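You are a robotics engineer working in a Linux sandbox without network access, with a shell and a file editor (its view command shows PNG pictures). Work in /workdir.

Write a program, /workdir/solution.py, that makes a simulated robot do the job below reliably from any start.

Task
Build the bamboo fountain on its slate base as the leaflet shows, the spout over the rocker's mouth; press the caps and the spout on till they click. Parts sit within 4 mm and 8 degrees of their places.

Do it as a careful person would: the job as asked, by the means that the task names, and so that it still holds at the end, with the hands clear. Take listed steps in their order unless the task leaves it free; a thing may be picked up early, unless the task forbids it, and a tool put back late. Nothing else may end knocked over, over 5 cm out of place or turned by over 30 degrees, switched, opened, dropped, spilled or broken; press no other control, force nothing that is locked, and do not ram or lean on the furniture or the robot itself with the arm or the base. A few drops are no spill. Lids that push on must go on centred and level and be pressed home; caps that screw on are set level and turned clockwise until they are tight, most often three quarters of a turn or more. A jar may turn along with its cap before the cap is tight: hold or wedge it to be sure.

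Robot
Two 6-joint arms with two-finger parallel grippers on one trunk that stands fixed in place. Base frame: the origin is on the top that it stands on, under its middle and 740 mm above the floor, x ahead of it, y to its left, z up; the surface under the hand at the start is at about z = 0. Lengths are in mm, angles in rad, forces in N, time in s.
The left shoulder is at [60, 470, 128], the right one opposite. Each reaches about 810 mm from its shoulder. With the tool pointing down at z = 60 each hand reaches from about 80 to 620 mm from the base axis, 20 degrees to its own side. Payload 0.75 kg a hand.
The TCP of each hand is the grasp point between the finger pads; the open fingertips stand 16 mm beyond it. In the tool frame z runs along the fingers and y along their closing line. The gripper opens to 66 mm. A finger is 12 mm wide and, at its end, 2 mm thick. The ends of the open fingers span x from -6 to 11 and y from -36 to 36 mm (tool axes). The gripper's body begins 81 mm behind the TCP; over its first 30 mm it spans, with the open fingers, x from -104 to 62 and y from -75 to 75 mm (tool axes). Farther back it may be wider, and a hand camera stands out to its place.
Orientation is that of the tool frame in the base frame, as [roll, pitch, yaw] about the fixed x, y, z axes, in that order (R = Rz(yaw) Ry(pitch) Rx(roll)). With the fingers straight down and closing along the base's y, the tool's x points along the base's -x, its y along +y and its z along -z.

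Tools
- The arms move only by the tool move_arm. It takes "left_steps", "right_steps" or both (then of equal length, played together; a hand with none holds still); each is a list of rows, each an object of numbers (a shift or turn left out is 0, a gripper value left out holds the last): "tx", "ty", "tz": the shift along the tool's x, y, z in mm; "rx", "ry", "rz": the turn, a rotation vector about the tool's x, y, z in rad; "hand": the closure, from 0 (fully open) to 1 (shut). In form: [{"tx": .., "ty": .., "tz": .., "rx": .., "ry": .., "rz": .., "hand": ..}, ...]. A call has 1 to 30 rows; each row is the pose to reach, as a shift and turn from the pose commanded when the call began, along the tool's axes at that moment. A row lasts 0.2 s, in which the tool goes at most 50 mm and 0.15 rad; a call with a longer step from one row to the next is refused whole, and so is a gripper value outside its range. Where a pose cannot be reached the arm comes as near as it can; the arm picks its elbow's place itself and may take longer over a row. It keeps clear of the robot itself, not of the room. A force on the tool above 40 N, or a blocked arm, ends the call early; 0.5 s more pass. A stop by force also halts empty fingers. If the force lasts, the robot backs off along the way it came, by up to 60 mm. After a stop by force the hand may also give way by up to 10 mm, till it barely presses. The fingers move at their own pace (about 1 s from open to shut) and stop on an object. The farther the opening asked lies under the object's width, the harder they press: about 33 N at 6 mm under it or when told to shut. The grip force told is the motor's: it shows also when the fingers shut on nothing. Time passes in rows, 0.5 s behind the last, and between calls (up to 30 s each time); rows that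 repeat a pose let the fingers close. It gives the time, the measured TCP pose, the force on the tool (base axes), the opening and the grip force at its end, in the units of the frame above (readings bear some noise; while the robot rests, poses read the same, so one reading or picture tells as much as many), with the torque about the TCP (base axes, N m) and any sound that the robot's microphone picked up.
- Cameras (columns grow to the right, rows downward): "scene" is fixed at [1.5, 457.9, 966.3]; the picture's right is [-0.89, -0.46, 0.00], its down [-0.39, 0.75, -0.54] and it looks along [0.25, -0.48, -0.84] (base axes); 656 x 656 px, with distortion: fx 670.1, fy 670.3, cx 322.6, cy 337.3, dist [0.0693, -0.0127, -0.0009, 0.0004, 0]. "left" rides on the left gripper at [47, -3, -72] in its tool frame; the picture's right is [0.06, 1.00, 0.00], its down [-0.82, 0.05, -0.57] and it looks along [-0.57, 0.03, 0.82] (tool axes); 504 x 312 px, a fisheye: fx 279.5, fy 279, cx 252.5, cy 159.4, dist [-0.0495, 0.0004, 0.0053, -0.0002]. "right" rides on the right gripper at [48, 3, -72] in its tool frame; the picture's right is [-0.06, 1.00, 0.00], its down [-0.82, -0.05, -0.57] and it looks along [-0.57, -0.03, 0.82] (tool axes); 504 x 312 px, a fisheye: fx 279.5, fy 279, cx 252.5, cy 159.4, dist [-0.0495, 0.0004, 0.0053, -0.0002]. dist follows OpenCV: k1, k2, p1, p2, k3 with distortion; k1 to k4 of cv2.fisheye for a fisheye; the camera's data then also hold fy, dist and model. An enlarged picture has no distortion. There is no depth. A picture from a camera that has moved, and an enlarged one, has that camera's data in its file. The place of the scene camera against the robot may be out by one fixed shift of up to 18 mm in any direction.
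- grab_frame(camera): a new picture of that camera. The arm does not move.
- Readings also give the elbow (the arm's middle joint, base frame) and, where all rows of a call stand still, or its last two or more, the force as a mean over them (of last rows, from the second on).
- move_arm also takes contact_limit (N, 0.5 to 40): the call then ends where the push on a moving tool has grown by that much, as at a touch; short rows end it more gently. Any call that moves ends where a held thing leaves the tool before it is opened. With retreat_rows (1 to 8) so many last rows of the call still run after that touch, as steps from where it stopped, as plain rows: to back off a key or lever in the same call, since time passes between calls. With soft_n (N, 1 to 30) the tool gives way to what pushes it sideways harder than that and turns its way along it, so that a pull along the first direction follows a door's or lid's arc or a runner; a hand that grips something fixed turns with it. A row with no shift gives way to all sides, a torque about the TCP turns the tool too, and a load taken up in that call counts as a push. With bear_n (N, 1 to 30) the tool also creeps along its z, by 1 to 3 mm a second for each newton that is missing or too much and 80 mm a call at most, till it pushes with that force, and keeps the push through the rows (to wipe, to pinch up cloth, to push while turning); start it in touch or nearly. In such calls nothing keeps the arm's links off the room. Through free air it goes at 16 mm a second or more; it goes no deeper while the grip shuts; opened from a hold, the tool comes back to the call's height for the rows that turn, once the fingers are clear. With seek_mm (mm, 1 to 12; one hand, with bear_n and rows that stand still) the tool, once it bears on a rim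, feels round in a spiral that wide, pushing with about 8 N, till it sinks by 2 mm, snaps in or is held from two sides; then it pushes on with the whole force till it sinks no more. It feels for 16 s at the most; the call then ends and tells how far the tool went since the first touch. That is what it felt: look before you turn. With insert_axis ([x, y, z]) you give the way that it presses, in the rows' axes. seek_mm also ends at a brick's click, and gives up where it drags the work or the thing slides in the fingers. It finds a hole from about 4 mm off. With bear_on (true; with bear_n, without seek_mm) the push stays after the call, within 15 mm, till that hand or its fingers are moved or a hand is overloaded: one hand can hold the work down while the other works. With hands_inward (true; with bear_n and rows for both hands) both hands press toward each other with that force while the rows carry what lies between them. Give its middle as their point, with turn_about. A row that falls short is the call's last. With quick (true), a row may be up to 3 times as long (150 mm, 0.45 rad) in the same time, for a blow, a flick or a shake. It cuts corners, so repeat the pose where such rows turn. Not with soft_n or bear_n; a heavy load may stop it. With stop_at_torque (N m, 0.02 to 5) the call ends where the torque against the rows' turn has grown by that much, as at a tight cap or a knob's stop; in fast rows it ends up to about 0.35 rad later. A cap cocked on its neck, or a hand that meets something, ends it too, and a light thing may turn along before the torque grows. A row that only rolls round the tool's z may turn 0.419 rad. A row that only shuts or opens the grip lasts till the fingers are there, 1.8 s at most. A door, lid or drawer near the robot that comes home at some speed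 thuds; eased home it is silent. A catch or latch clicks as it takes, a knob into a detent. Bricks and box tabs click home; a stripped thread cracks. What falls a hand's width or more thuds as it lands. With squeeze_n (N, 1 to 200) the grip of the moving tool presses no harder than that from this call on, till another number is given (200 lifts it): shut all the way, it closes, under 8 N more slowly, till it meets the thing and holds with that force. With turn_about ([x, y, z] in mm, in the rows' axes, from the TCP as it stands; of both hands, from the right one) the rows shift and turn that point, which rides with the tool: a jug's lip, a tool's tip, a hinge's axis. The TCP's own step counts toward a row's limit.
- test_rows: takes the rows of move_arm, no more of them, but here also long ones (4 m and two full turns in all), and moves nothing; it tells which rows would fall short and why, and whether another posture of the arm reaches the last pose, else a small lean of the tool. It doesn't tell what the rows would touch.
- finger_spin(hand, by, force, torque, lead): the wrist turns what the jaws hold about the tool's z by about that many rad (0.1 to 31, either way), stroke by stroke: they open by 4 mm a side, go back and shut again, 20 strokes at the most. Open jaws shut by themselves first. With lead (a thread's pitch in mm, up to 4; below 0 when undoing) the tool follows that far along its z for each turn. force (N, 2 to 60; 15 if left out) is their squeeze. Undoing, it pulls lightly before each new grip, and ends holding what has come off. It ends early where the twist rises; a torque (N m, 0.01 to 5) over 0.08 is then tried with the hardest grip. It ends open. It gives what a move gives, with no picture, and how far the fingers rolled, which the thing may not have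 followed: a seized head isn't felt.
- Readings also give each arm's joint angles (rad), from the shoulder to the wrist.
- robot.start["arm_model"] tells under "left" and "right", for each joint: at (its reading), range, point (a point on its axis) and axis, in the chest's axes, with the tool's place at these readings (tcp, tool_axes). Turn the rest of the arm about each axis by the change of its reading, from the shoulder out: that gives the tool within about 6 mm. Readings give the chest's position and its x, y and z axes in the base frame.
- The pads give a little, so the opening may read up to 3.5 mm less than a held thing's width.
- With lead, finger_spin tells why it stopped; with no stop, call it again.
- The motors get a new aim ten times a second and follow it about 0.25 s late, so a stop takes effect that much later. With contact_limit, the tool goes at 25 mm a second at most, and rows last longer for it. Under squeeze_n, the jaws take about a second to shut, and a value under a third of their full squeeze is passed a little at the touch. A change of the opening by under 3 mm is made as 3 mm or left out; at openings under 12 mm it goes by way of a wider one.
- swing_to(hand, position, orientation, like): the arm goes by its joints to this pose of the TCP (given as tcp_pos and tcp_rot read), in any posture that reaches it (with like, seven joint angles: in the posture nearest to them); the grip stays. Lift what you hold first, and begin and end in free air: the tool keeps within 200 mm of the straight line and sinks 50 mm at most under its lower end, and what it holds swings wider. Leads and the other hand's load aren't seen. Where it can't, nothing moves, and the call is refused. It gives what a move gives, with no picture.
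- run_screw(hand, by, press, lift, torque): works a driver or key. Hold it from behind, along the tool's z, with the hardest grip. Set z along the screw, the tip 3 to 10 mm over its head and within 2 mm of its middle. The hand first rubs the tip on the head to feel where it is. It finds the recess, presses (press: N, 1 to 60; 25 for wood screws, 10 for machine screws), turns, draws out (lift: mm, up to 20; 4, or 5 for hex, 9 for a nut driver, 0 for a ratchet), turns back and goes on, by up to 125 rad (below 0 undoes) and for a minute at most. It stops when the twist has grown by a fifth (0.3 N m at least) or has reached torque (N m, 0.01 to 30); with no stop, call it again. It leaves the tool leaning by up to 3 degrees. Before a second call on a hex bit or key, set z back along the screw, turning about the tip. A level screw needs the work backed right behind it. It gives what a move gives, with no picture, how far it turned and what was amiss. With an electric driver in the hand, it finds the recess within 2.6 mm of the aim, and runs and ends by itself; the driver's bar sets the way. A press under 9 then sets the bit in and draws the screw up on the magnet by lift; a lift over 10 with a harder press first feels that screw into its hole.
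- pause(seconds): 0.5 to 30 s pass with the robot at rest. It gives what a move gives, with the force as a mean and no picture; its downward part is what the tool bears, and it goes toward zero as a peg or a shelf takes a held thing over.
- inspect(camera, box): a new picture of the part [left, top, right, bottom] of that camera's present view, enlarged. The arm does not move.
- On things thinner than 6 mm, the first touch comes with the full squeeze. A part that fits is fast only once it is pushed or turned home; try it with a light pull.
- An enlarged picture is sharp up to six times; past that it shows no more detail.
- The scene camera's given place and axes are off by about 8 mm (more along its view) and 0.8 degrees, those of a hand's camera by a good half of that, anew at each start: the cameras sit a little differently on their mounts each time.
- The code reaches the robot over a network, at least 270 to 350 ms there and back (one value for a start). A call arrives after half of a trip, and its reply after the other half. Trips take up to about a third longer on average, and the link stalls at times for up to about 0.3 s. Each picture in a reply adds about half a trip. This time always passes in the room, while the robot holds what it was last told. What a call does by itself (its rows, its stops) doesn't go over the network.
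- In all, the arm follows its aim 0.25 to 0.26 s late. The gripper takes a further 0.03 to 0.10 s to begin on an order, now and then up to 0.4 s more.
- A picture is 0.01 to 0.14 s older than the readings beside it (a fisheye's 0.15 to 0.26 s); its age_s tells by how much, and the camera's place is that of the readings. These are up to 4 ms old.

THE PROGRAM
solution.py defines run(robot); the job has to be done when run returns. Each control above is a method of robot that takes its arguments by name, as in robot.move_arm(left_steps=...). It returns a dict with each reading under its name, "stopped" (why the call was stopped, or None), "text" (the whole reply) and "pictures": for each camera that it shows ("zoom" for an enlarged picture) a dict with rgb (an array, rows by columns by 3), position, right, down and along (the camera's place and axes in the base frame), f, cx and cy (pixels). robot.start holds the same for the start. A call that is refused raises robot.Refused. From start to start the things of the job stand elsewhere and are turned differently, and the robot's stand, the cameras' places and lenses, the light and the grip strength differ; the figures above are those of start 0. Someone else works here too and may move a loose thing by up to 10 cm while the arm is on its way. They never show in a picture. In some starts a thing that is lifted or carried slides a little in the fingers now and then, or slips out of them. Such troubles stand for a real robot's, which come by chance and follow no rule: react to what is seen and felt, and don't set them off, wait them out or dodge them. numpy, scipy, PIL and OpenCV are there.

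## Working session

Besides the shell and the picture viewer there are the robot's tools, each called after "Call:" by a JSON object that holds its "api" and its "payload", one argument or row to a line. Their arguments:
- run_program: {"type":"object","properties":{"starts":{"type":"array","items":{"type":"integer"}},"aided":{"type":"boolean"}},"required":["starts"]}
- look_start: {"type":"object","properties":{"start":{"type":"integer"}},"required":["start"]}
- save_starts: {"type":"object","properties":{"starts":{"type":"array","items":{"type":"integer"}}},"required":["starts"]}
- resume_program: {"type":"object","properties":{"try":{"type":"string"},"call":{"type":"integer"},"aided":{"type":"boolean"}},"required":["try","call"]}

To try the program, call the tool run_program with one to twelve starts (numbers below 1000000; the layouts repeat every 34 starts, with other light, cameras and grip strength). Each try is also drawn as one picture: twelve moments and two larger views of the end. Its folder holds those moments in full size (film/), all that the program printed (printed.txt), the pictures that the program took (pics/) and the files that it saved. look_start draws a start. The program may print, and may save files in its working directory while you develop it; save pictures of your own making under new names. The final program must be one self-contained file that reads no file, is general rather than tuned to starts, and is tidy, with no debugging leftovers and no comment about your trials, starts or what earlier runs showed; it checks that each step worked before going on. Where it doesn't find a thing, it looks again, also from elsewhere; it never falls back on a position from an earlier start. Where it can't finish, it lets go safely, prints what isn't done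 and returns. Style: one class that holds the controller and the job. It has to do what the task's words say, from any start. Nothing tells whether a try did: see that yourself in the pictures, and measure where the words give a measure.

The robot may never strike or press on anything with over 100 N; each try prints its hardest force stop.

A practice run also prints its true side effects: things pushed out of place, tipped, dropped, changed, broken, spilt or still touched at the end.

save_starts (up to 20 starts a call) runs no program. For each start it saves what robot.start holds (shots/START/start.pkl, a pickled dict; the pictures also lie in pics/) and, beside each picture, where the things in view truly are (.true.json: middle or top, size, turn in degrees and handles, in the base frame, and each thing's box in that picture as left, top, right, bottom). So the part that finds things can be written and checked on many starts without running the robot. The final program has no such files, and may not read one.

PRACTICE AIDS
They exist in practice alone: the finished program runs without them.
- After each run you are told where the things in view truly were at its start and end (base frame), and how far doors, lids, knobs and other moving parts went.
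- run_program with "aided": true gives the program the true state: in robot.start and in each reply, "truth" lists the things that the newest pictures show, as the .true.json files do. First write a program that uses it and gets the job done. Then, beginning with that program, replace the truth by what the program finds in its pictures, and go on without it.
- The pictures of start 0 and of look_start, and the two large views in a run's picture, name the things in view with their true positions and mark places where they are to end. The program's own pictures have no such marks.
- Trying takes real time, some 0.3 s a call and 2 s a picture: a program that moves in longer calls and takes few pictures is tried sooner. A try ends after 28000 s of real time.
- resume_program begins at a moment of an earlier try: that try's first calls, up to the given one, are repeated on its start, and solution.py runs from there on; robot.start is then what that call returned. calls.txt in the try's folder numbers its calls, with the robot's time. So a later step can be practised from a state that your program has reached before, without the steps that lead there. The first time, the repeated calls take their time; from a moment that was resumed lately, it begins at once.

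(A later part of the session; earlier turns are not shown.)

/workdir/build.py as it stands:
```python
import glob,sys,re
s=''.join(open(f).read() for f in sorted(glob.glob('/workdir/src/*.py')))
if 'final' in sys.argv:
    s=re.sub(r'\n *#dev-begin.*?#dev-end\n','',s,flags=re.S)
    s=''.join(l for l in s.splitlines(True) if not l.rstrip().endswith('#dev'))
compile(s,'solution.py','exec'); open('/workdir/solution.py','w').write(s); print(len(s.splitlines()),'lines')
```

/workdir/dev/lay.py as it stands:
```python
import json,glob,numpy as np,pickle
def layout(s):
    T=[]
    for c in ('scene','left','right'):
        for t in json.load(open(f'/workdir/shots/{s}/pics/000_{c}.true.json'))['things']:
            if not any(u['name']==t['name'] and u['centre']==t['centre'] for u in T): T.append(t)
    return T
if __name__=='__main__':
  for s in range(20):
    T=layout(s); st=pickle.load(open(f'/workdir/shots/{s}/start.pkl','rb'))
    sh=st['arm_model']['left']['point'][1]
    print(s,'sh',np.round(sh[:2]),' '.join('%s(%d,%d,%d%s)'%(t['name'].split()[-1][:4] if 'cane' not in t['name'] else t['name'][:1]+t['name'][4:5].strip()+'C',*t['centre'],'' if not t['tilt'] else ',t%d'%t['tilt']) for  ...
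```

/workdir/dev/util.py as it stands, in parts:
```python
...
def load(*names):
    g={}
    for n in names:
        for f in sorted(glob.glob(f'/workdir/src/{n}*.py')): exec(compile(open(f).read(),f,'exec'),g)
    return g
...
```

```bash
cd /workdir && cp -r src tmp/src_015 && cd dev && cat sum.sh && bash sum.sh 015 2>&1 | cut -c1-200 | head -80
```

```text
#!/bin/bash
for d in /workdir/runs/$1_start${2:-*}; do echo "== $(basename $d) $(tail -1 $d/log.txt | cut -c1-16)"; grep -E "SETBACK|FIND AGAIN|reply|NOTE|PLAN [a-z ]* \[|calibrated" $d/log.txt | grep -v "heard: snap" | sed -E 's/(calibrated [a-z]* \[[^]]*\]).*/\1/; s/ pad .*//' | cut -c1-${3:-170}; done
== 015_start10 [1522.8 c 130] E
[ 115.2 c   6] calibrated left [1, 1, 18, 11, 2, 8, 3, 2, 4, 6, 1]
[ 206.3 c  10] calibrated right [2, 2, 5, 0, 0, 6, 2, 2, 1, 3, 1]
[ 293.0 c  43] PLAN spout left [550. 614.  15.] cost 2.35
[ 723.4 c  71] PLAN collar right [ 212. -226.    0.] cost 3.3
[ 846.0 c  80] FIND AGAIN ['stone'] [ 333.144 -188.928   20.299]
[1336.1 c 114] PLAN spout left [ 262. -174.   15.] cost 7.33
== 015_start11 [1341.2 c 114] E
[ 107.7 c   6] calibrated left [2, 4, 19, 16, 3, 4, 3, 6, 2, 7, 5]
[ 214.5 c  10] calibrated right [3, 18, 3, 1, 1, 7, 3, 3, 1, 8, 10]
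[1169.4 c  96] PLAN spout left [502. 449.   0.] cost 4.82
== 015_start13 [1680.6 c 138] E
[ 119.0 c   7] calibrated left [7, 5, 4, 2, 1, 6, 21, 2, 3, 3, 3]
[ 222.1 c  11] calibrated right [6, 8, 15, 1, 4, 8, 3, 17, 3, 3, 5]
[ 834.9 c  72] NOTE moved stone
[ 834.9 c  72] FIND AGAIN ['stone'] [ 449.153 -363.17    -0.068]
[ 970.1 c  86] PLAN post left [126. 186.  14.] cost 4.47
[1019.0 c  93] PLAN post left [486. 597.  14.] cost 4.35
[1192.4 c 103] PLAN rocker right [ 516. -219.   15.] cost 2.83
[1472.7 c 121] PLAN spout left [169. 628.  15.] cost 9.41
[1520.3 c 125] PLAN spout left [366. 652.   0.] cost 4.53
== 015_start14 [1636.1 c 176] E
[ 108.8 c   6] calibrated left [2, 2, 6, 1, 3, 2, 2, 7, 1, 5, 3]
[ 209.7 c  10] calibrated right [2, 1, 4, 1, 2, 1, 4, 2, 13, 1, 2]
[ 789.2 c  69] FIND AGAIN ['column'] [ 427.725 -215.955   14.518]
[ 873.5 c  74] NOTE moved collar
[ 873.5 c  74] FIND AGAIN ['collar'] [ 456.252 -451.941   -0.296]
[1137.5 c  95] PLAN post left [118. 303.  14.] cost 4.26
[1533.6 c 122] SETBACK no hand can get at the spout
[1550.1 c 127] SETBACK no hand can get at the spout
[1564.2 c 140] SETBACK no hand can get at the spout
[1564.2 c 144] SETBACK no hand can get at the spout
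[1564.2 c 157] SETBACK no hand can get at the spout
[1564.2 c 162] SETBACK no hand can get at the spout
[1564.2 c 176] SETBACK no hand can get at the spout
== 015_start16 [1488.7 c 135] E
[  92.0 c   6] calibrated left [3, 1, 1, 4, 4, 3, 1, 1, 1, 9, 3]
[ 210.3 c  10] calibrated right [5, 3, 3, 9, 3, 58, 2, 9, 6, 8, 3]
[ 703.1 c  68] SETBACK the fingers missed the collar
[ 713.1 c  70] FIND AGAIN ['collar'] [ 208.66  -140.74     0.215]
[ 891.0 c  87] PLAN post left [599. 387.  14.] cost 4.38
[1268.1 c 115] PLAN spout left [ 117. -185.   15.] cost 6.64
== 015_start17 [1923.5 c 169] E
[ 125.0 c   7] calibrated left [3, 6, 1, 2, 29, 1, 3, 3, 2, 7, 2]
[ 232.5 c  10] calibrated right [4, 4, 1, 1, 3, 4, 3, 3, 3, 6, 2]
[ 450.1 c  57] PLAN spout right [ 95. -49.  15.] cost 3.2
[ 519.3 c  60] NOTE moved holder
[ 519.3 c  60] FIND AGAIN ['holder', 'long cane', 'medium cane', 'longest cane'] [204.667 231.386   0.395]
[ 826.0 c  84] PLAN rail left [372. 218.   0.] cost 5.71
[1276.9 c 128] FIND AGAIN ['stone'] [ 341.511 -135.884   24.937]
== 015_start18 [1444.2 c 118] E
[ 112.9 c   7] calibrated left [2, 9, 3, 5, 4, 2, 1, 2, 3, 11, 10]
[ 205.4 c  10] calibrated right [1, 5, 3, 1, 1, 2, 1, 1, 2, 1, 3]
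[ 855.9 c  73] SETBACK the fingers missed the bowl
[ 866.2 c  74] NOTE moved bowl
[ 866.2 c  74] FIND AGAIN ['bowl'] [ 278.768 -423.037    0.105]
[1254.5 c 100] PLAN spout left [  74. -155.   15.] cost 7.04
== 015_start39 [1447.3 c 124] E
[ 115.8 c   7] calibrated left [2, 5, 4, 1, 0, 61, 1, 3, 1, 2, 10]
[ 221.6 c  11] calibrated right [3, 4, 2, 1, 2, 0, 3, 2, 10, 1, 4]
[ 576.0 c  64] PLAN rail left [153. 227.   0.] cost 4.44
[ 880.7 c  85] PLAN post left [552. 631.  14.] cost 4.92
[1282.3 c 110] PLAN spout left [181. 213.  15.] cost 6.67
== 015_start53 [1428.1 c 121] E
[ 103.0 c   6] calibrated left [6, 1, 12, 9, 3, 15, 8, 12, 0, 34, 3]
[ 203.0 c  10] calibrated right [3, 2, 4, 2, 13, 1, 1, 2, 4, 1, 1]
[ 563.8 c  65] PLAN rail left [556. 635.   0.] cost 6.56
[ 585.6 c  66]    reply: left None ["left hand out of reach, approached as far as the arm can: row 6 (row 6: the arm would meet the robot's body; short by 5.0 mm and 0.0 
[ 586.7 c  66]    reply: left None ["left hand out of reach, approached as far as the arm can: row 1 (row 1: the arm would meet the robot's body; short by 5.0 mm and 0.01
[ 587.8 c  66]    reply: left None ["left hand out of reach, approached as far as the arm can: row 1 (row 1: the arm would meet the robot's body; short by 5.0 mm and 0.01
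[ 588.9 c  66]    reply: left None ["left hand out of reach, approached as far as the arm can: row 1 (row 1: the arm would meet the robot's body; short by 5.0 mm and 0.01
[ 589.9 c  66]    reply: left None ["left hand out of reach, approached as far as the arm can: row 1 (row 1: the arm would meet the robot's body; short by 5.0 mm and 0.01
[ 591.0 c  66]    reply: left None ["left hand out of reach, approached as far as the arm can: row 1 (row 1: the arm would meet the robot's body; short by 5.0 mm and 0.01
[ 592.1 c  66]    reply: left None ["left hand out of reach, approached as far as the arm can: row 1 (row 1: the arm would meet the robot's body; short by 5.0 mm and 0.01
[ 593.1 c  66]    reply: left None ["left hand out of reach, approached as far as the arm can: row 1 (row 1: the arm would meet the robot's body; short by 5.0 mm and 0.01
[ 874.0 c  79]    reply: right stopped in row 6 (right hand): the held thing left the tool; the commanded pose is now the measured one ['stopped in row 6 (right hand): th
[ 874.0 c  79] SETBACK the right arm stopped: stopped in row 6 (right hand): the held thing left the tool; the commanded pose is now the measured one
[ 883.6 c  79] FIND AGAIN ['bowl'] [ 254.45  -282.586   63.662]
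[1284.5 c 105] PLAN spout left [246. 608.   0.] cost 4.54
[1404.8 c 121] NOTE amiss post
```

View /workdir/runs/015_start14/film.png

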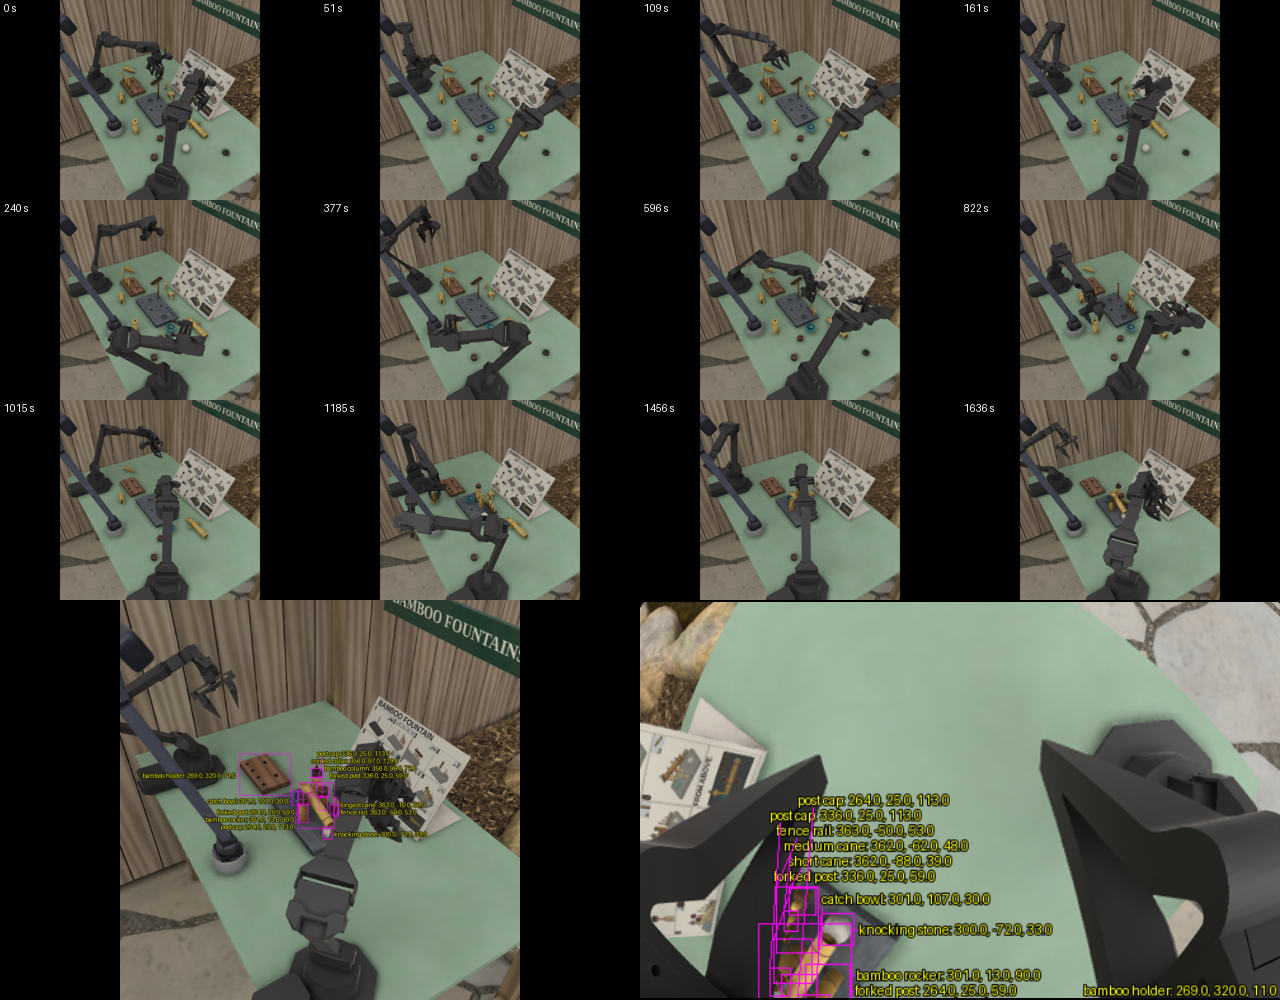

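```bash
cd /workdir && ls runs/015_start14 | head -30; grep -n -i -E "leaflet|spout" runs/015_start14/log.txt | cut -c1-260 | head -40; cat dev/mock.py | head -120
```

```text
calls.txt
film
film.png
fits.pkl
log.txt
moves.txt
pics
printed.txt
search025.pkl
search026.pkl
search027.pkl
search056.pkl
search063.pkl
search093.pkl
solution.py
v001_base.jpg
v002_leaflet.jpg
v003_sight.jpg
v004_sight.jpg
v005_sight.jpg
v006_sight.jpg
v007_sight.jpg
v008_sight.jpg
v009_sight.jpg
v010_sight.jpg
v011_sight.jpg
v012_sight.jpg
v013_sight.jpg
v014_sight.jpg
v015_sight.jpg
2:[  15.8 c   3]   v002 leaflet 1.00/830 strain 7.15
45:[ 317.6 c  41] found spout [456.2  90.1  12. ] z [-0.93  0.36  0.01] fill 0.95 match 0.87 shown 2.48
369:[1533.6 c 122] SETBACK no hand can get at the spout
370:[1550.1 c 127] SETBACK no hand can get at the spout
399:[1564.2 c 140] SETBACK no hand can get at the spout
400:[1564.2 c 144] SETBACK no hand can get at the spout
429:[1564.2 c 157] SETBACK no hand can get at the spout
430:[1564.2 c 162] SETBACK no hand can get at the spout
459:[1564.2 c 176] SETBACK no hand can get at the spout
460:[1636.1 c 176] END ['spout']
"""mock.py first last [v] [odd] [jit]: planner + control flow on synthetic layouts, perfect sight"""
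from rec import *
from lay import layout
import traceback
NAMES={'catch bowl':BOWL,'knocking stone':STONE,'forked post':POST,'bamboo rocker':ROCKER,'bamboo column':COLUMN,'corded collar':COLLAR,'fence rail':RAIL,'post cap':CAP,'bamboo spout':SPOUT,**{c.name:c for c in CANES}}
CYL=shape([lathe((103,-50),(115,76))],spacing=50)
class Fake:
    class Refused(Exception): pass
    def __init__(s,start,rng): s.start=start; s.rng=rng; s.t=0; s.calls=0; s.tests=0
    def bind(s,b): s.b=b; s.c={a.side:forward(a.shoulder,a.q) for a in b.arms}; s.q={a.side:a.q for a in b.arms}; s.op={a.side:66 for a in b.arms}; s.worst=(99,'')
    def reply(s,text=''):
        r=dict(text=text,stopped=None,time_s=s.t); s.calls+=1
        for a in s.b.arms:
            T=forward(a.shoulder,s.q[a.side])
            r.update({a.side+'_'+k:v for k,v in {'tcp_pos':T[:3,3],'tcp_rot':[np.arctan2(T[2,1],T[2,2]),-np.arcsin(T[2,0]),np.arctan2(T[1,0],T[0,0])],'joint angles':np.insert(s.q[a.side]*a.signs,2,0),'opening':s.op[a.side],'force':[0,0,0],'finger_force':0}.items()})
        return r
    def barred(s,a,T): return clearance(apply(T,hand_points(s.op[a.side])[0]),0,[(CYL,pose(a.shoulder*[1,1,0]),0)],5)<0
    def test_rows(s,**k):
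        (n,rows),=k.items(); a=s.b.arms[n[0]=='r']; s.tests+=1
        bad=[str(i+1) for i,r in enumerate(rows) if s.barred(a,s.c[a.side]@twist(np.array([r[k] for k in ROW_KEYS])))]
        return dict(text='would fall short: row %s (row 8)'%', '.join(bad) if bad else 'every row is in reach')
    def swing_to(s,**k): return s.reply()
    def move_arm(s,**k):
        (n,rows),=k.items(); b=s.b; a=b.arms[n[0]=='r']; T0=P=s.c[a.side]; text=''
        who=[f.name for f in traceback.extract_stack()[-6:-2]]
        for r in rows:
            T=T0@twist(np.array([r[k] for k in ROW_KEYS])); d=untwist(inv(P)@T); P=T; s.t+=.2
            if np.linalg.norm(d[:3])>50 or np.linalg.norm(d[3:])>.15: raise s.Refused('step %s %s'%(d,who))
            if s.barred(a,T): s.b.log.append('BARRED %s'%who)
            c=backward(a.shoulder,T); q=s.q[a.side]; aim=c+SAG*weight_torques(c); s.q[a.side]=q=np.clip(q,aim-STICTION,aim+STICTION)
            if 'hand' in r: s.op[a.side]=66*(1-r['hand']) if r['hand']<1 or 'touch' in who else b.width-1.5
            if not {'press','touch','drag'}&set(who) and (who[-1]!='grip' or s.op[a.side]==66):
                g=b.gap(a,q,s.op[a.side],b.standing(b.target)+b.fixtures()+b.obstacles()[-1:]+b.arm_bodies(b.other(a)),5)
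                if g<s.worst[0] and g>-40: s.worst=(round(float(g),1),b.target and b.target.kind.name,"/".join(who[1:]))
        s.c[a.side]=T; s.t+=.8
        return s.reply('heard: snap' if 'push' in who else '')
class Mock(FountainBuilder):
    target=None
    def dev(s,*a):
        t=' '.join(str(round(float(k),2) if isinstance(k,(float,np.floating)) else k) for k in a)
        if a[0] in('SETBACK',) or a[0]=='PLAN' and (not isinstance(a[3],str) or a[5]>4): s.log.append(t.split(' pad')[0].replace('PLAN ',''))
        if 'v' in sys.argv and a[0][0]!=' ': print('%.0f'%time.process_time(),t)
    def dev_move(s,*a): pass
    def dev_reply(s,*a): pass
    def survey(s): s.wake(); s.floor=0
    def locate(s,part,T,*a,**k): return T
    def locate_load(s,arm): return True
    def close_views(s,*a): return [0]
    def drag(s,p): s.log.append('DRAG '+p.kind.name); FountainBuilder.drag(s,p)
    def check_table(s): return True
    def bring(s,c): s.target=c.part; s.width=c.hold.width; FountainBuilder.bring(s,c)
def make(n):
    rng=np.random.default_rng(n); L=n%20; r=Fake(pickle.load(open(f'/workdir/shots/{L}/start.pkl','rb')),rng); b=Mock(r); r.bind(b); b.log=[]
    for a in b.arms: a.errors=rng.normal(size=23)*np.hstack([[.025]*6,[0,.002,.002,.005,.005,0],[3,3,0,0,0],[0]*6])
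    T=layout(L); base=[t['centre'] for t in T if t['name']=='slate base'] or [[357,-20]]
    b.base=Bag(kind=BASE,T=pose([base[0][0]-7,base[0][1],0])@spin(-np.pi/2),built=True); y0=base[0][1]
    b.table_ends=np.array([y0-650,y0+650.]).clip([-900,530],[-530,900])
    c={t['name']:np.array(t['centre'])*[1,1,0] for t in T}; u=unit(c['longest cane']-c['long cane']); v=np.cross(Z,u)
    H=pose(c['medium cane']-23*u-35*v,np.column_stack([u,v,Z]))
    b.things=[b.base,Bag(kind=LEAFLET,T=pose([base[0][0]+222,y0-110,0]),built=False),Bag(kind=HOLDER,T=H,built=False)]
    if 'short cane' not in c: T.append(dict(name='short cane',centre=[200,200,33],tilt=0,yaw=0))
    for t in sorted(T,key=lambda t:-(t['name'] in NAMES and NAMES[t['name']].form.radius)):
        k=NAMES.get(t['name'])
        if not k: continue
        p=np.array(t['centre'])*[1,1,0]
        if is_cane(k) and k is not CANES[-1]: b.things.append(Bag(kind=k,T=pose(p+6*Z),built=False)); continue
        rest=resting(k.form,np.eye(3)); lev=22*(t['centre'][2]==36)
        if t['tilt']==90: rest=k.rests[rng.integers(1,3)] if k is SPOUT else k.rests[2]@spin(rng.uniform(0,np.pi)*(n>=20 and rng.random()<.5 or L in(4,7)))
        if 'odd' in sys.argv and rng.random()<.2: rest=rng.choice(k.rests+k.tumbles); b.log.append('odd %s %s'%(k.name,rest[2,:3].round(1)))
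        for i in range(2000):
            U=pose(p+lev*Z+rng.normal(size=3)*[1,1,0]*(25*(n>=20)+i/20))@spin(np.radians(t['yaw']) if n<20 and not t['tilt'] else rng.uniform(0,7))@rest
            P=apply(U,k.skin)
            if lev or clearance(P,0,b.standing()+b.fixtures(),12)>=(12 if n>=20 else 3) and P[:,1].max()<b.table_ends[1]-60: break
        b.things.append(Bag(kind=k,T=U,built=False))
    return r,b
if __name__=='__main__':
  import io,contextlib
  for n in range(int(sys.argv[1]),int(sys.argv[2])):
    r,b=make(n); t=time.time(); o=io.StringIO()
    with contextlib.redirect_stdout(sys.stdout if 'v' in sys.argv else o): b.build()
    import itertools as it
    left=[s.kind.name for s in b.steps if not s.part]
    print(n,'FAIL '+left[0]+str([apply(p.T,p.kind.form.centre).round() for p in b.loose_parts() if p.kind.name==left[0]]) if left else 'ok','%.0fs'%(time.time()-t),r.tests,r.worst,'; '.join(k for k,_ in it.groupby(b.log)).replace('  ',' ')[:420],flush=True)
```

```bash
cd /workdir && cat src/c_parts.py src/y_dev.py
```

```text
# ---------------------------------------------------------------- the robot's bodies

def loft(*sections):
    """Convex bodies between rectangles, each given as (x range, y range, z)."""
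    rings = [block(xs, ys, [z]) for xs, ys, z in sections]
    return [np.vstack(pair) for pair in zip(rings, rings[1:])]


KNUCKLE = ((-21, 18), (3, 20), -24)
FINGERTIP = shape(loft(((0, 8.5), (0, 1.6), 16), KNUCKLE), spacing=50)
FINGER_ROOT = shape(loft(KNUCKLE, ((-26, 28), (5, 26), -50), ((-26, 28), (-8, 28), -78)), spacing=50)
PALM = shape([block((-20, 26), (-76, 76), (-100, -76)), block((-45, 25), (-40, 40), (-145, -100)),
              block((-110, -45), (-24, 24), (-142, -95)), block((26, 63), (-14, 14), (-100, -74))], spacing=50)
WRIST = shape([block((-42, 25), (-35, 35), (-222, -145))], spacing=50)
UPPER_LINK = shape([block((-22, 22), (-22, 22), (0, 300)), block((-25, 25), (-48, 48), (-25, 70)),
                    block((-25, 85), (-48, 48), (250, 325))], spacing=50)
LOWER_LINK = shape([block((-22, 75), (-52, 52), (-22, 22)), block((75, 200), (-24, 24), (-24, 24)),
                    block((165, 300), (-34, 34), (-34, 34))], spacing=50)
PLINTH = shape([lathe((104, 0), (104, 14)), lathe((70, 0), (62, 80)), lathe((55, 80), (55, 150)),
                block((-205, -60), (-55, 55), (0, 45))], spacing=50)
KEEP_OUT = shape([lathe((100, -50), (113, 80))], spacing=50)  # round a plinth; the controller bars the hand from it
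MAST = shape([lathe((58, 0), (58, 50), (35, 110)), np.vstack([circle(32, 60), circle(32, 580, -170)]),
              block((-210, -70), (-75, 75), (580, 760))], spacing=50)
SLAB_OF_ROOM = shape([block((-2000, 2000), (-2000, 2000), (-500, 0))], spacing=4000)
UPPER_BEADS = np.array([[0, 0, 130, 32], [0, 0, 180, 32], [0, 0, 230, 32], [10, 0, 285, 55], [60, 0, 300, 55]], float)
LOWER_BEADS = np.array([[x, 0, 0, 55 if x < 80 else 40] for x in range(40, 301, 26)], float)
FINGER_SKIN = np.vstack([skin(FINGERTIP, 4), skin(FINGER_ROOT, 11)])
PALM_SKIN = skin(PALM, 15)


def finger_poses(opening):
    right = pose(opening / 2 * Y)
    return right, np.diag([1, -1, 1, 1]) @ right


def hand_points(opening):
    """Points on the gripper in the tool frame, and the margin that each needs."""
    points = np.vstack([apply(T, FINGER_SKIN) for T in finger_poses(opening)] + [PALM_SKIN])
    return points, np.interp(points[:, 2], [-100, -24, 16], [7, 3, 1.5])


def holds_for(form, grips, turns):
    """Ways to hold a shape: the tool's pose in its frame, the width between the pads, and a cost."""
    found = []
    for point, width, lines, cost in grips:
        shut, wide = hand_points(width + 1)[0], hand_points(width + 9)[0]
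        for line, sign, angle in itertools.product(lines, (1, -1)[:1 + (turns == 1)], np.radians(range(-165, 181, 15))):
            along = -rot(angle * line) @ Z
            R = np.column_stack([np.cross(sign * line, along), sign * line, along])
            tool = pose(point - R @ PAD, R)
            if all(distance(form, apply(backed(tool, back), points), 5).min() > room
                   for back, points, room in ((0, shut, 0), (0, wide, 2), (15, wide, 2), (35, wide, 2))):
                found.append(Bag(tool=tool, width=width, cost=cost + 0.3 * min(angle ** 2, 2.5)))
    return found


# ---------------------------------------------------------------- the fountain's parts

SLAB = 22.0
CANE_HOLES = [(40 + 26 * k, 62) for k in range(4)]
HOLDER_HOLES = [(u, v) for u in (-69, -23, 23, 69) for v in (-35, 35)]
CANE_FOOT = 6.0
MORTISES = [(5, 36), (5, -36)]
ROD, ROD_TOP = (-66, 56), 159
BOWL_RECESS, STONE_RECESS = (-78, 0), (102.4, 0)
ON_SIDE, UPSIDE_DOWN = rot(np.pi / 2 * Y), rot(np.pi * X)


def resting(form, R):
    """The pose of a shape turned by R, with its middle over the origin and its lowest point at height zero."""
    return pose([*-(R @ form.centre)[:2], -(form.points @ R[2]).min()], R)


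def nodes(radius, heights, R=np.eye(3), width=3.6):
    """Marks for the dark rings round a bamboo tube."""
    return [(circle(radius, z + side * width / 2) @ R.T, circle(1) @ R.T) for z in heights for side in (-1, 1)]


def flipped(point, axis=Y):
    return nudged(np.eye(4), [0, 0, 0, *np.pi * axis], point)


def kind(name, form, turns, grips=(), rests=(), tumbles=(), axis=Z, twins=()):
    """A kind of thing. It looks the same after each of so many turns about its z (0: any turn).

    grips are (pad point, width, closing lines, cost);
    rests are the attitudes in which it may be put down, tumbles those in which it may also be found;
    twins are the changes of pose after which it looks nearly the same."""
    return Bag(name=name, form=form, turns=turns, holds=holds_for(form, grips, turns), axis=axis, twins=twins,
               skin=skin(form, max(6, form.radius / 10)),
               rests=[resting(form, R) for R in rests], tumbles=[resting(form, R) for R in tumbles])


def cane_kind(name, length):
    form = shape([lathe((4.2, 0), (5.9, 3), (5.9, length - 3), (4.2, length)), lathe((8.45, 39), (8.45, 41))],
                 nodes(8.5, [40], width=2), "bamboo")
    lying = rot((np.pi / 2 + (-0.07 if length < 80 else 2.5 / (length - 44))) * Y)
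    return kind(name, form, 0, [((length - 14) * Z, 12, [Y], 0)], [lying], [np.eye(3)], twins=[flipped(length / 2 * Z)])


def is_cane(kind):
    return kind.name.endswith("cane")


def post_kind():
    prong = cut(cut(lathe((14, 84), (14, 100), (12.4, 103)), -X, 3.6 * X), [-1, 0, 0.5], [3.6, 0, 97])
    tenon = np.vstack([oblong(14.2, 6.2, 0), oblong(18, 10, 3), oblong(18, 10, 16)])
    form = shape([tenon, lathe((14, 15), (14, 84)), prong, prong * [-1, 1, 1]], nodes(14.1, [44.8]), "bamboo")
    rolled = [ON_SIDE @ rot(k * np.pi / 4 * Z) for k in range(4)]
    lines = circle(1, count=24)[:12]
    twins = [end @ spin(k * np.pi / 4) for end in (flipped(59 * Z), np.eye(4)) for k in range(1, 5)][:-1]
    return kind("post", form, 2, [(72 * Z, 28, lines, 0), (50 * Z, 28, lines, 0.4)], rolled, [np.eye(3), UPSIDE_DOWN], twins=twins)


def rocker_kind():
    across, slant = rot(np.pi / 2 * X).T, np.array([-1, 0, 1.355])
    tube = cut(lathe((15, -79), (15, 104)) @ ON_SIDE.T, slant, -63.6 * X)
    axle, hub = lathe((1.8, -47), (2.8, -45), (2.8, 45), (1.8, 47)) @ across, lathe((5.7, -19.3), (5.7, 19.3)) @ across
    bore = circle(11) @ ON_SIDE.T
    ends = [(bore + 104 * X, X), (bore + np.outer(bore @ slant - 63.6, X), unit(slant))]
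    form = shape([tube, axle, hub], ends + nodes(15.1, [-18, 85], ON_SIDE), "bamboo")
    grips = [(np.array([x, 0, 1]), 30, [Y], cost) for x, cost in ((32, 0), (48, 0.4), (-30, 0.8))]
    return kind("rocker", form, 1, grips, [np.eye(3)], [UPSIDE_DOWN], X, [flipped(16 * X, axis) for axis in (X, Y, Z)])


def spout_kind():
    nozzle = lathe((6.45, 0), (6.45, 54.1)) @ rot((np.pi / 2 + 0.186) * X).T + 28.3 * Z
    body, node = lathe((14.9, 0), (14.9, 42.1), (8.2, 43.3), (2, 43.7)), lathe((15.35, 36), (15.35, 38))
    form = shape([body, node, nozzle], [(circle(8.2), -Z)], "bamboo")
    lines = circle(1, count=8)[:4]
    grips = [(26 * Z, 30, [X], 0), (38 * Z, 30, lines, 0.6), (40.5 * Z, 30, lines, 0.8), (8 * Z, 30, lines, 1.0)]
    lying = [rot(0.16 * X) @ rot(side * np.pi / 2 * Y) for side in (-1, 1)]
    return kind("spout", form, 1, grips, [np.eye(3)] + lying, [UPSIDE_DOWN], twins=[flipped(21.5 * Z)])


def round_kind(name, bodies, circles, colour, grips, rests=(), tumbles=(), marks=()):
    """A body of revolution; circles gives the radii of the lines on its top and bottom faces."""
    faces = ((np.vstack(bodies)[:, 2].max(), Z), (0, -Z))
    form = shape(bodies, [*marks, *((circle(radius, z), normal) for radius, (z, normal) in zip(circles, faces))], colour)
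    twins = [flipped(form.centre) for R in tumbles if R is UPSIDE_DOWN]
    return kind(name, form, 0, [(z * Z, width, [Y], cost) for z, width, cost in grips], [np.eye(3), *rests], tumbles, twins=twins)


CANES = [cane_kind(name, length) for name, length in
         (("longest cane", 120), ("long cane", 102), ("medium cane", 84), ("short cane", 66))]
POST, ROCKER, SPOUT = post_kind(), rocker_kind(), spout_kind()
COLUMN = round_kind("column", [lathe((14.9, 0), (14.9, 100))], [8.7, 8.7], "bamboo", [(86, 30, 0), (60, 30, 0.3)],
                    [ON_SIDE], marks=nodes(15, [20, 80]))
COLLAR = round_kind("collar", [lathe((17.9, 0), (17.9, 12.9))], [7.85, 7.85], "cord", [(10, 35, 0), (12, 35, 0.5)], tumbles=[ON_SIDE])
CAP = round_kind("cap", [lathe((17.8, 0), (17.8, 18.3), (15, 21.2))], [15, 14.7], "wood", [(12, 36, 0)], [ON_SIDE], [UPSIDE_DOWN])
BOWL = round_kind("bowl", [lathe((17, 0), (18.4, 2), (18.4, 9)), lathe((18.4, 8.9), (27.9, 15.6), (27.9, 30))],
                  [24.4], "glaze", [(23, 56, 0)], [rot(np.pi / 3 * Y)], [UPSIDE_DOWN, ON_SIDE])
STONE = round_kind("stone", [lathe((19.7, 0), (20.1, 16), (19.2, 23.6), (17, 29.6), (13.5, 34.6), (8, 37), (2, 38.5))],
                   [], "stone", [(19, 39, 0)], [ON_SIDE], [UPSIDE_DOWN])
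RAIL = kind("rail", shape([block((-54, 54), (-12, 12), (0, 12))],
                          [(circle(7.06, z, x), up) for x in (-39, -13, 13, 39) for z, up in ((12, Z), (0, -Z))], "wood"), 2,
            [(np.array([x, 0, z]), 24, [Y], (x / 40) ** 2 + (z - 10) / 4) for x in (0, -26, 26, -48, 48) for z in (10, 12)],
            [np.eye(3)], [rot(np.pi / 2 * X)], X)
BASE = kind("slate base", shape(
    [block((-140, 140), (-80, 80), (0, SLAB)), lathe((5, SLAB - 1), (5, ROD_TOP - 3), (3.3, ROD_TOP)) + [*ROD, 0]],
    [(circle(6.3, SLAB, *hole), Z) for hole in CANE_HOLES] + [(oblong(18.9, 10.9, SLAB, *hole), Z) for hole in MORTISES]
    + [(circle(18.8, SLAB, *BOWL_RECESS), Z), (circle(20.8, SLAB, *STONE_RECESS), Z)], "slate", 2.5), 1, rests=[np.eye(3)])
HOLDER = kind("holder", shape([block((-95, 95), (-55, 55), (0, SLAB))], colour="wood", spacing=3), 2, rests=[np.eye(3)])
LEAFLET = kind("leaflet", shape([np.vstack([block((0, 193), (-210, 210), [0]), block([146], (-210, 210), [269])])],
                                colour="paper", spacing=8), 1, rests=[np.eye(3)])


def offset(kind, T, U):
    """Distance of the middles and angle between two poses of a kind of thing, its symmetry allowed for."""
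    shift = np.linalg.norm(apply(T, kind.form.centre) - apply(U, kind.form.centre))
    if not kind.turns:
        return shift, angle_between(T[:3, 2], U[:3, 2])
    return shift, min(np.linalg.norm(rotvec(inv(T) @ U @ spin(2 * np.pi * k / kind.turns))) for k in range(kind.turns))


def alike(kind, T, U, shift, angle):
    return (np.array(offset(kind, T, U)) < [shift, angle]).all()


def beside(board, part):
    """How far beside a board a part lies; less than zero if it is over it."""
    return (np.abs(apply(inv(board.T) @ part.T, part.kind.skin)) - board.kind.form.half)[:, :2].max(1).min()


def apart(part, other):
    return clearance(apply(part.T, part.kind.skin), 0, [(other.kind.form, other.T, 0)], 100)


def step(kind, place, height, entry, pitch=0.0, clicks=False):
    """A part's seat in the base's frame; it begins to engage so far above it."""
    return Bag(kind=kind, seat=pose([*place, height], rot(pitch * Y)), entry=entry, clicks=clicks,
               part=None, tries=0, setbacks=0, reviews=0)


def leaflet_steps():
    """The leaflet's steps in their order."""
    return [*(step(cane, hole, CANE_FOOT, SLAB - CANE_FOOT) for cane, hole in zip(CANES[::-1], CANE_HOLES[::-1])),
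            step(RAIL, np.mean(CANE_HOLES, 0), CANE_FOOT + 41, 79),
            step(COLUMN, ROD, SLAB, ROD_TOP - SLAB),
            step(COLLAR, ROD, SLAB + 100, ROD_TOP - SLAB - 100),
            step(STONE, STONE_RECESS, SLAB - 7, 7),
            step(BOWL, BOWL_RECESS, SLAB - 7, 7),
            *(step(POST, mortise, SLAB - 15, 15) for mortise in MORTISES),
            step(ROCKER, np.mean(MORTISES, 0), 94, 19, pitch=0.25),
            *(step(CAP, mortise, 102, 8, clicks=True) for mortise in MORTISES),
            step(SPOUT, ROD, 135.2, ROD_TOP - 135.2, clicks=True)]


def variants(kind, T):
    """The poses in which a kind of thing looks as it does at T."""
    if not kind.turns and abs(T[2, 2]) < 0.9:
        T = T @ spin(np.arctan2(T[2, 1], T[2, 0]))
    count = kind.turns or 24
    return np.array([T @ spin(2 * np.pi * k / count) for k in range(count)])

    #dev-begin
    dev_miss = []
    dev_count = 0
    dev_looks = 0

    def dev_views(self, views):
        forms = [PLINTH, MAST, UPPER_LINK, LOWER_LINK, WRIST, PALM, FINGERTIP, FINGER_ROOT]
        return [dict(number=v.number, f=v.f, cx=v.centre[0] + .35, cy=v.centre[1] + .35, camera=v.camera, balance=v.balance, arm=v.arm,
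                     robot=[([f is g for g in forms].index(True), v.camera @ T, m) for f, T, m in v.robot]) for v in views]

    def dev_fit(self, views, without, worker):
        import pickle, sys
        f = sys._getframe(2)
        arms = [(a.held, a.sights) for a in self.arms]
        held = [bool(a.held) for a in self.arms]
        for a in self.arms: a.held, a.sights = None, [0] * 11
        pickle.dump(dict(n=self.dev_count + 1, state=self.dev_state(), views=self.dev_views(views), who=f.f_code.co_name, held=held, T=f.f_locals.get("T"), seated=f.f_locals.get("seated"),
                         part=[t is without for t in self.things].index(True), worker=worker), open("fits.pkl", "ab"))
        for a, (h, s) in zip(self.arms, arms): a.held, a.sights = h, s

    def dev(self, *a):
        import time
        np.set_printoptions(precision=3, suppress=True, linewidth=220)
        print("[%6.1f c%4.0f]" % (self.reply["time_s"], time.process_time()), *[round(float(k), 2) if isinstance(k, (float, np.floating)) else k for k in a],
              file=open("log.txt", "a"))

    def dev_move(self, arm, was, batch):
        import sys
        f, names = sys._getframe(2), []
        while f and len(names) < 3:
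            names.append(f.f_code.co_name)
            f = f.f_back
        print(self.reply["time_s"], arm.side, "/".join(names), len(batch), int(bool(arm.held)), *np.round(np.r_[was, batch[-1], arm.q, arm.lead.ravel(), backward(arm.shoulder, arm.read)], 5), *self.reply[arm.side + "_force"], arm.opening, file=open("moves.txt", "a"))

    def dev_reply(self, arm):
        extra = [l for l in self.reply["text"].split("\n") if not l.startswith(("time_s", "left_", "right_", "left joints allow", "right joints allow", "chest", "stops so far", "hardest press"))]
        if extra or self.reply["stopped"]:
            self.dev("   reply:", arm.side, self.reply["stopped"], extra, arm.q)

    def dev_show(self, name, views, result, pairs=None):
        self.dev_count += 1
        ims = []
        for k, view in enumerate(views):
            im = view.rgb.copy()
            for l in ([result.lines[k]] if pairs is None else [l for l, p in zip(result.lines, pairs) if p[0] is view]):
                if len(l.at):
                    ok = ((abs(l.offset) < np.maximum(1.2, .6 * l.zoom)[:, None]) * l.strength).max(1) > .1
                    u = (l.pixels + .5).astype(int)
                    im[u[:, 1], u[:, 0]] = np.where(ok[:, None], [0, 255, 255], [255, 0, 0])
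            ims.append(cv2.copyMakeBorder(im, 0, 656 - len(im), 0, 0, 0))
        cv2.imwrite("v%03d_%s.jpg" % (self.dev_count, name.replace(" ", "_")), np.hstack(ims)[:, :, ::-1], [cv2.IMWRITE_JPEG_QUALITY, 92, cv2.IMWRITE_JPEG_SAMPLING_FACTOR, cv2.IMWRITE_JPEG_SAMPLING_FACTOR_444])
        self.dev("  v%03d" % self.dev_count, name, " ".join("%.2f/%d" % (l.match, l.seen) for l in result.lines[:4]), "strain", result.strain)

    def dev_findings(self, findings):
        self.dev("  findings", len(findings))
        self.last_findings = findings

    def dev_found(self, f):
        self.dev("found", f.kind.name, np.round(apply(f.T, f.kind.form.centre), 1), "z", np.round(f.T[:3, 2], 2), "fill", f.fill, "match", f.match, "shown", f.shown)

    def dev_state(self):
        import copy
        return {k: v for k, v in vars(self).items() if k not in ("robot", "things", "base", "last_findings", "reply", "steps", "suspects", "lenses")}, \
            [dict(vars(t), kind=t.kind.name) for t in self.things]

    def dev_dump(self, kinds, views):
        import pickle, resource
        self.dev_count += 1
        self.dev("search", self.dev_count, len(views), "views; MB", resource.getrusage(0).ru_maxrss // 1000)
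        pickle.dump((self.dev_state(), [k.name for k in kinds], self.dev_views(views)), open("search%03d.pkl" % self.dev_count, "wb"))
    #dev-end
```

```bash
cd /workdir/dev && cat rec.py refit.py show.py; cat > lf.py <<'E'
import pickle,glob,numpy as np,sys
sys.argv.append('nobuild')
from rec import *
for d in sorted(glob.glob('/workdir/runs/01[45]_start*')):
    f=sorted(glob.glob(d+'/search*.pkl'))
    if not f: continue
    (st,th),_,_=pickle.load(open(f[0],'rb'))
    b=[t['T'] for t in th if t['kind']=='slate base'][0]; l=[t['T'] for t in th if t['kind']=='leaflet']
    print(d[-12:], b[:2,3].round(), [(t[:3,3]-b[:3,3]).round() for t in l],[np.degrees(np.arctan2(t[1,0],t[0,0])).round() for t in l], st['table_ends'])
E
OMP_NUM_THREADS=1 python lf.py
```

```text
from util import *
import os,time,json
os.system('python /workdir/build.py >/dev/null') if 'nobuild' not in sys.argv else 0
G={}; exec(compile(open('/workdir/solution.py').read(),'/workdir/solution.py','exec'),G); globals().update({k:v for k,v in G.items() if k[0]!='_'})
KINDS={k.name:k for k in CANES+[POST,ROCKER,SPOUT,COLUMN,COLLAR,CAP,BOWL,STONE,RAIL,BASE,HOLDER,LEAFLET]}
def restore(state):
    b=FountainBuilder.__new__(FountainBuilder); vars(b).update(state[0]); b.reply={'time_s':0}
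    b.things=[Bag(**dict(t,kind=KINDS[t['kind']])) for t in state[1]]; b.base=b.things[0]; b.dev=b.dev_fit=b.dev_show=b.dev_findings=b.dev_found=lambda *a:None
    b.steps=leaflet_steps(); b.suspects=[]
    return b
def mkviews(d,vs):
    pics=sorted(glob.glob(d+'/pics/*_zoom.png'),key=lambda p:int(os.path.basename(p).split('_')[0])); views=[]
    forms=[PLINTH, MAST, UPPER_LINK, LOWER_LINK, WRIST, PALM, FINGERTIP, FINGER_ROOT]
    for v in vs:
        v=dict(v)
        if 'number' in v: v['rgb']=cv2.imread(pics[v['number']-1])[:,:,::-1].copy(); v['robot']=[(forms[i],T,m) for i,T,m in v['robot']]
        else: v['rgb']=cv2.imdecode(v['rgb'],1)
        views.append(make_view(v,v['camera'],v['balance'],v['robot'])); views[-1].arm=v['arm']
    return views
def get(f):
    state,kinds,vs=pickle.load(open(f,'rb'))
    return restore(state),[KINDS[k] for k in kinds],mkviews(os.path.dirname(f),vs)
def fits(d):
    f=open(d+'/fits.pkl','rb')
    while True:
        try: yield pickle.load(f)
        except EOFError: return
def drawn(v,things=()):
    im=v.rgb.copy()
    for c,L in (((255,255,0),v.robot),((255,0,255),[(t.kind.form,inv(v.camera)@t.T,0) for t in things])):
      for f,T,m in L:
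        for s in f.solids:
            P=apply(T,s.points)
            if P[:,2].min()>10: cv2.polylines(im,[cv2.convexHull(project(v,P).round().astype(np.int32))],True,c,1)
    return im
def desc(f): return '%-13s'%f.kind.name+str(np.round(apply(f.T,f.kind.form.centre)))+str(np.round(f.T[:3,2],2))+' fill %.2f match %.2f shown %.1f worth %.0f'%(f.fill,f.match,f.shown,f.worth)
if __name__=='__main__':
    b,kinds,views=get(sys.argv[1]); F=[]
    b.dev_findings=F.append; b.dev_found=lambda f:print('FOUND',desc(f))
    import cProfile,pstats; p=cProfile.Profile(); p.enable()
    b.recognise([k for k in kinds if not k.holds],views); print([k.name for k in b.recognise([k for k in kinds if k.holds],views)])
    p.disable()
    if 'prof' in sys.argv: pstats.Stats(p).sort_stats('tottime').print_stats(8)
    for f in [f for L in F for f in L if any(a in f.kind.name for a in sys.argv[2:])][:12]: print(desc(f))
    sheet([drawn(v,b.things) for v in views][:24],6,size=330)
from rec import *
def replay(d,e):
    """re-runs one recorded close fit; returns builder, part, views, result"""
    b=restore(e['state']); part=b.things[e['part']]; w=e['worker']
    for a,h in zip(b.arms,e['held']): a.held=part if h else None
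    views=mkviews(d,e['views']); out=[]
    b.close_views=lambda *a,**k:views
    b.dev_show=lambda name,vs,result,pairs=None: out.append(result)
    if e['who']=='locate': ok=b.locate(part,e['T'],w,e['seated'],views) is not None
    else: ok=b.locate_load(w)
    out[0].ok=ok
    return b,part,views,out[0]
def entries(pattern,names):
    for d in sorted(glob.glob('/workdir/runs/'+pattern)):
        if os.path.exists(d+'/fits.pkl'):
            for e in fits(d):
                if any(n in e['state'][1][e['part']]['kind'] for n in names): yield d,e
from util import *
# show.py run cols size n1 n2 ...
run,cols,size=sys.argv[1:4]
d=glob.glob(f'/workdir/runs/{run.replace("_","_start")}')[0]
sheet([cv2.imread(glob.glob(f'{d}/v{int(n):03d}_*')[0])[:,:,::-1] for n in sys.argv[4:]],int(cols),size=int(size) or None,gain=1.15)
/014_start12 [339.  78.] [array([ 197., -134.,   -3.])] [np.float64(1.0)] [-560.  580.]
/014_start16 [303.  51.] [array([236., -10.,  -4.])] [np.float64(1.0)] [-600.  710.]
/014_start19 [316.  61.] [array([246., -38.,  -8.])] [np.float64(-1.0)] [-580.  730.]
s/014_start4 [354.  18.] [array([222.,  -8.,  -4.])] [np.float64(2.0)] [-640.  650.]
s/014_start5 [361.  69.] [array([233., -36.,  -4.])] [np.float64(-0.0)] [-530.  760.]
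s/014_start6 [359. -28.] [array([ 217., -123.,   -6.])] [np.float64(1.0)] [-680.  590.]
s/014_start7 [355. -16.] [array([ 226., -107.,   -4.])] [np.float64(-5.0)] [-590.  620.]
s/014_start8 [344. 130.] [array([239., -96.,  -3.])] [np.float64(-0.0)] [-530.  710.]
s/014_start9 [359.  -9.] [array([206., -23.,  -5.])] [np.float64(5.0)] [-670.  620.]
/015_start10 [351.  88.] [array([239.,   6.,  -5.])] [np.float64(0.0)] [-560.  750.]
/015_start11 [330.  70.] [array([225., -78.,  -4.])] [np.float64(2.0)] [-590.  720.]
/015_start13 [366. 108.] [array([228.,  19.,  -7.])] [np.float64(1.0)] [-530.  770.]
/015_start14 [299.  32.] [array([230., -34.,  -5.])] [np.float64(3.0)] [-620.  650.]
/015_start16 [303.  51.] [array([236., -10.,  -4.])] [np.float64(1.0)] [-600.  710.]
/015_start17 [341. -36.] [array([198., -72.,  -4.])] [np.float64(-2.0)] [-650.  610.]
/015_start18 [307.  30.] [array([230., -65.,  -5.])] [np.float64(4.0)] [-640.  630.]
/015_start39 [377.  85.] [array([233., -40.,  -3.])] [np.float64(-1.0)] [-540.  770.]
/015_start53 [285.  93.] [array([239., -48.,  -5.])] [np.float64(0.0)] [-540.  750.]
s/015_start7 [355. -16.] [array([ 226., -107.,   -4.])] [np.float64(-5.0)] [-590.  620.]
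```

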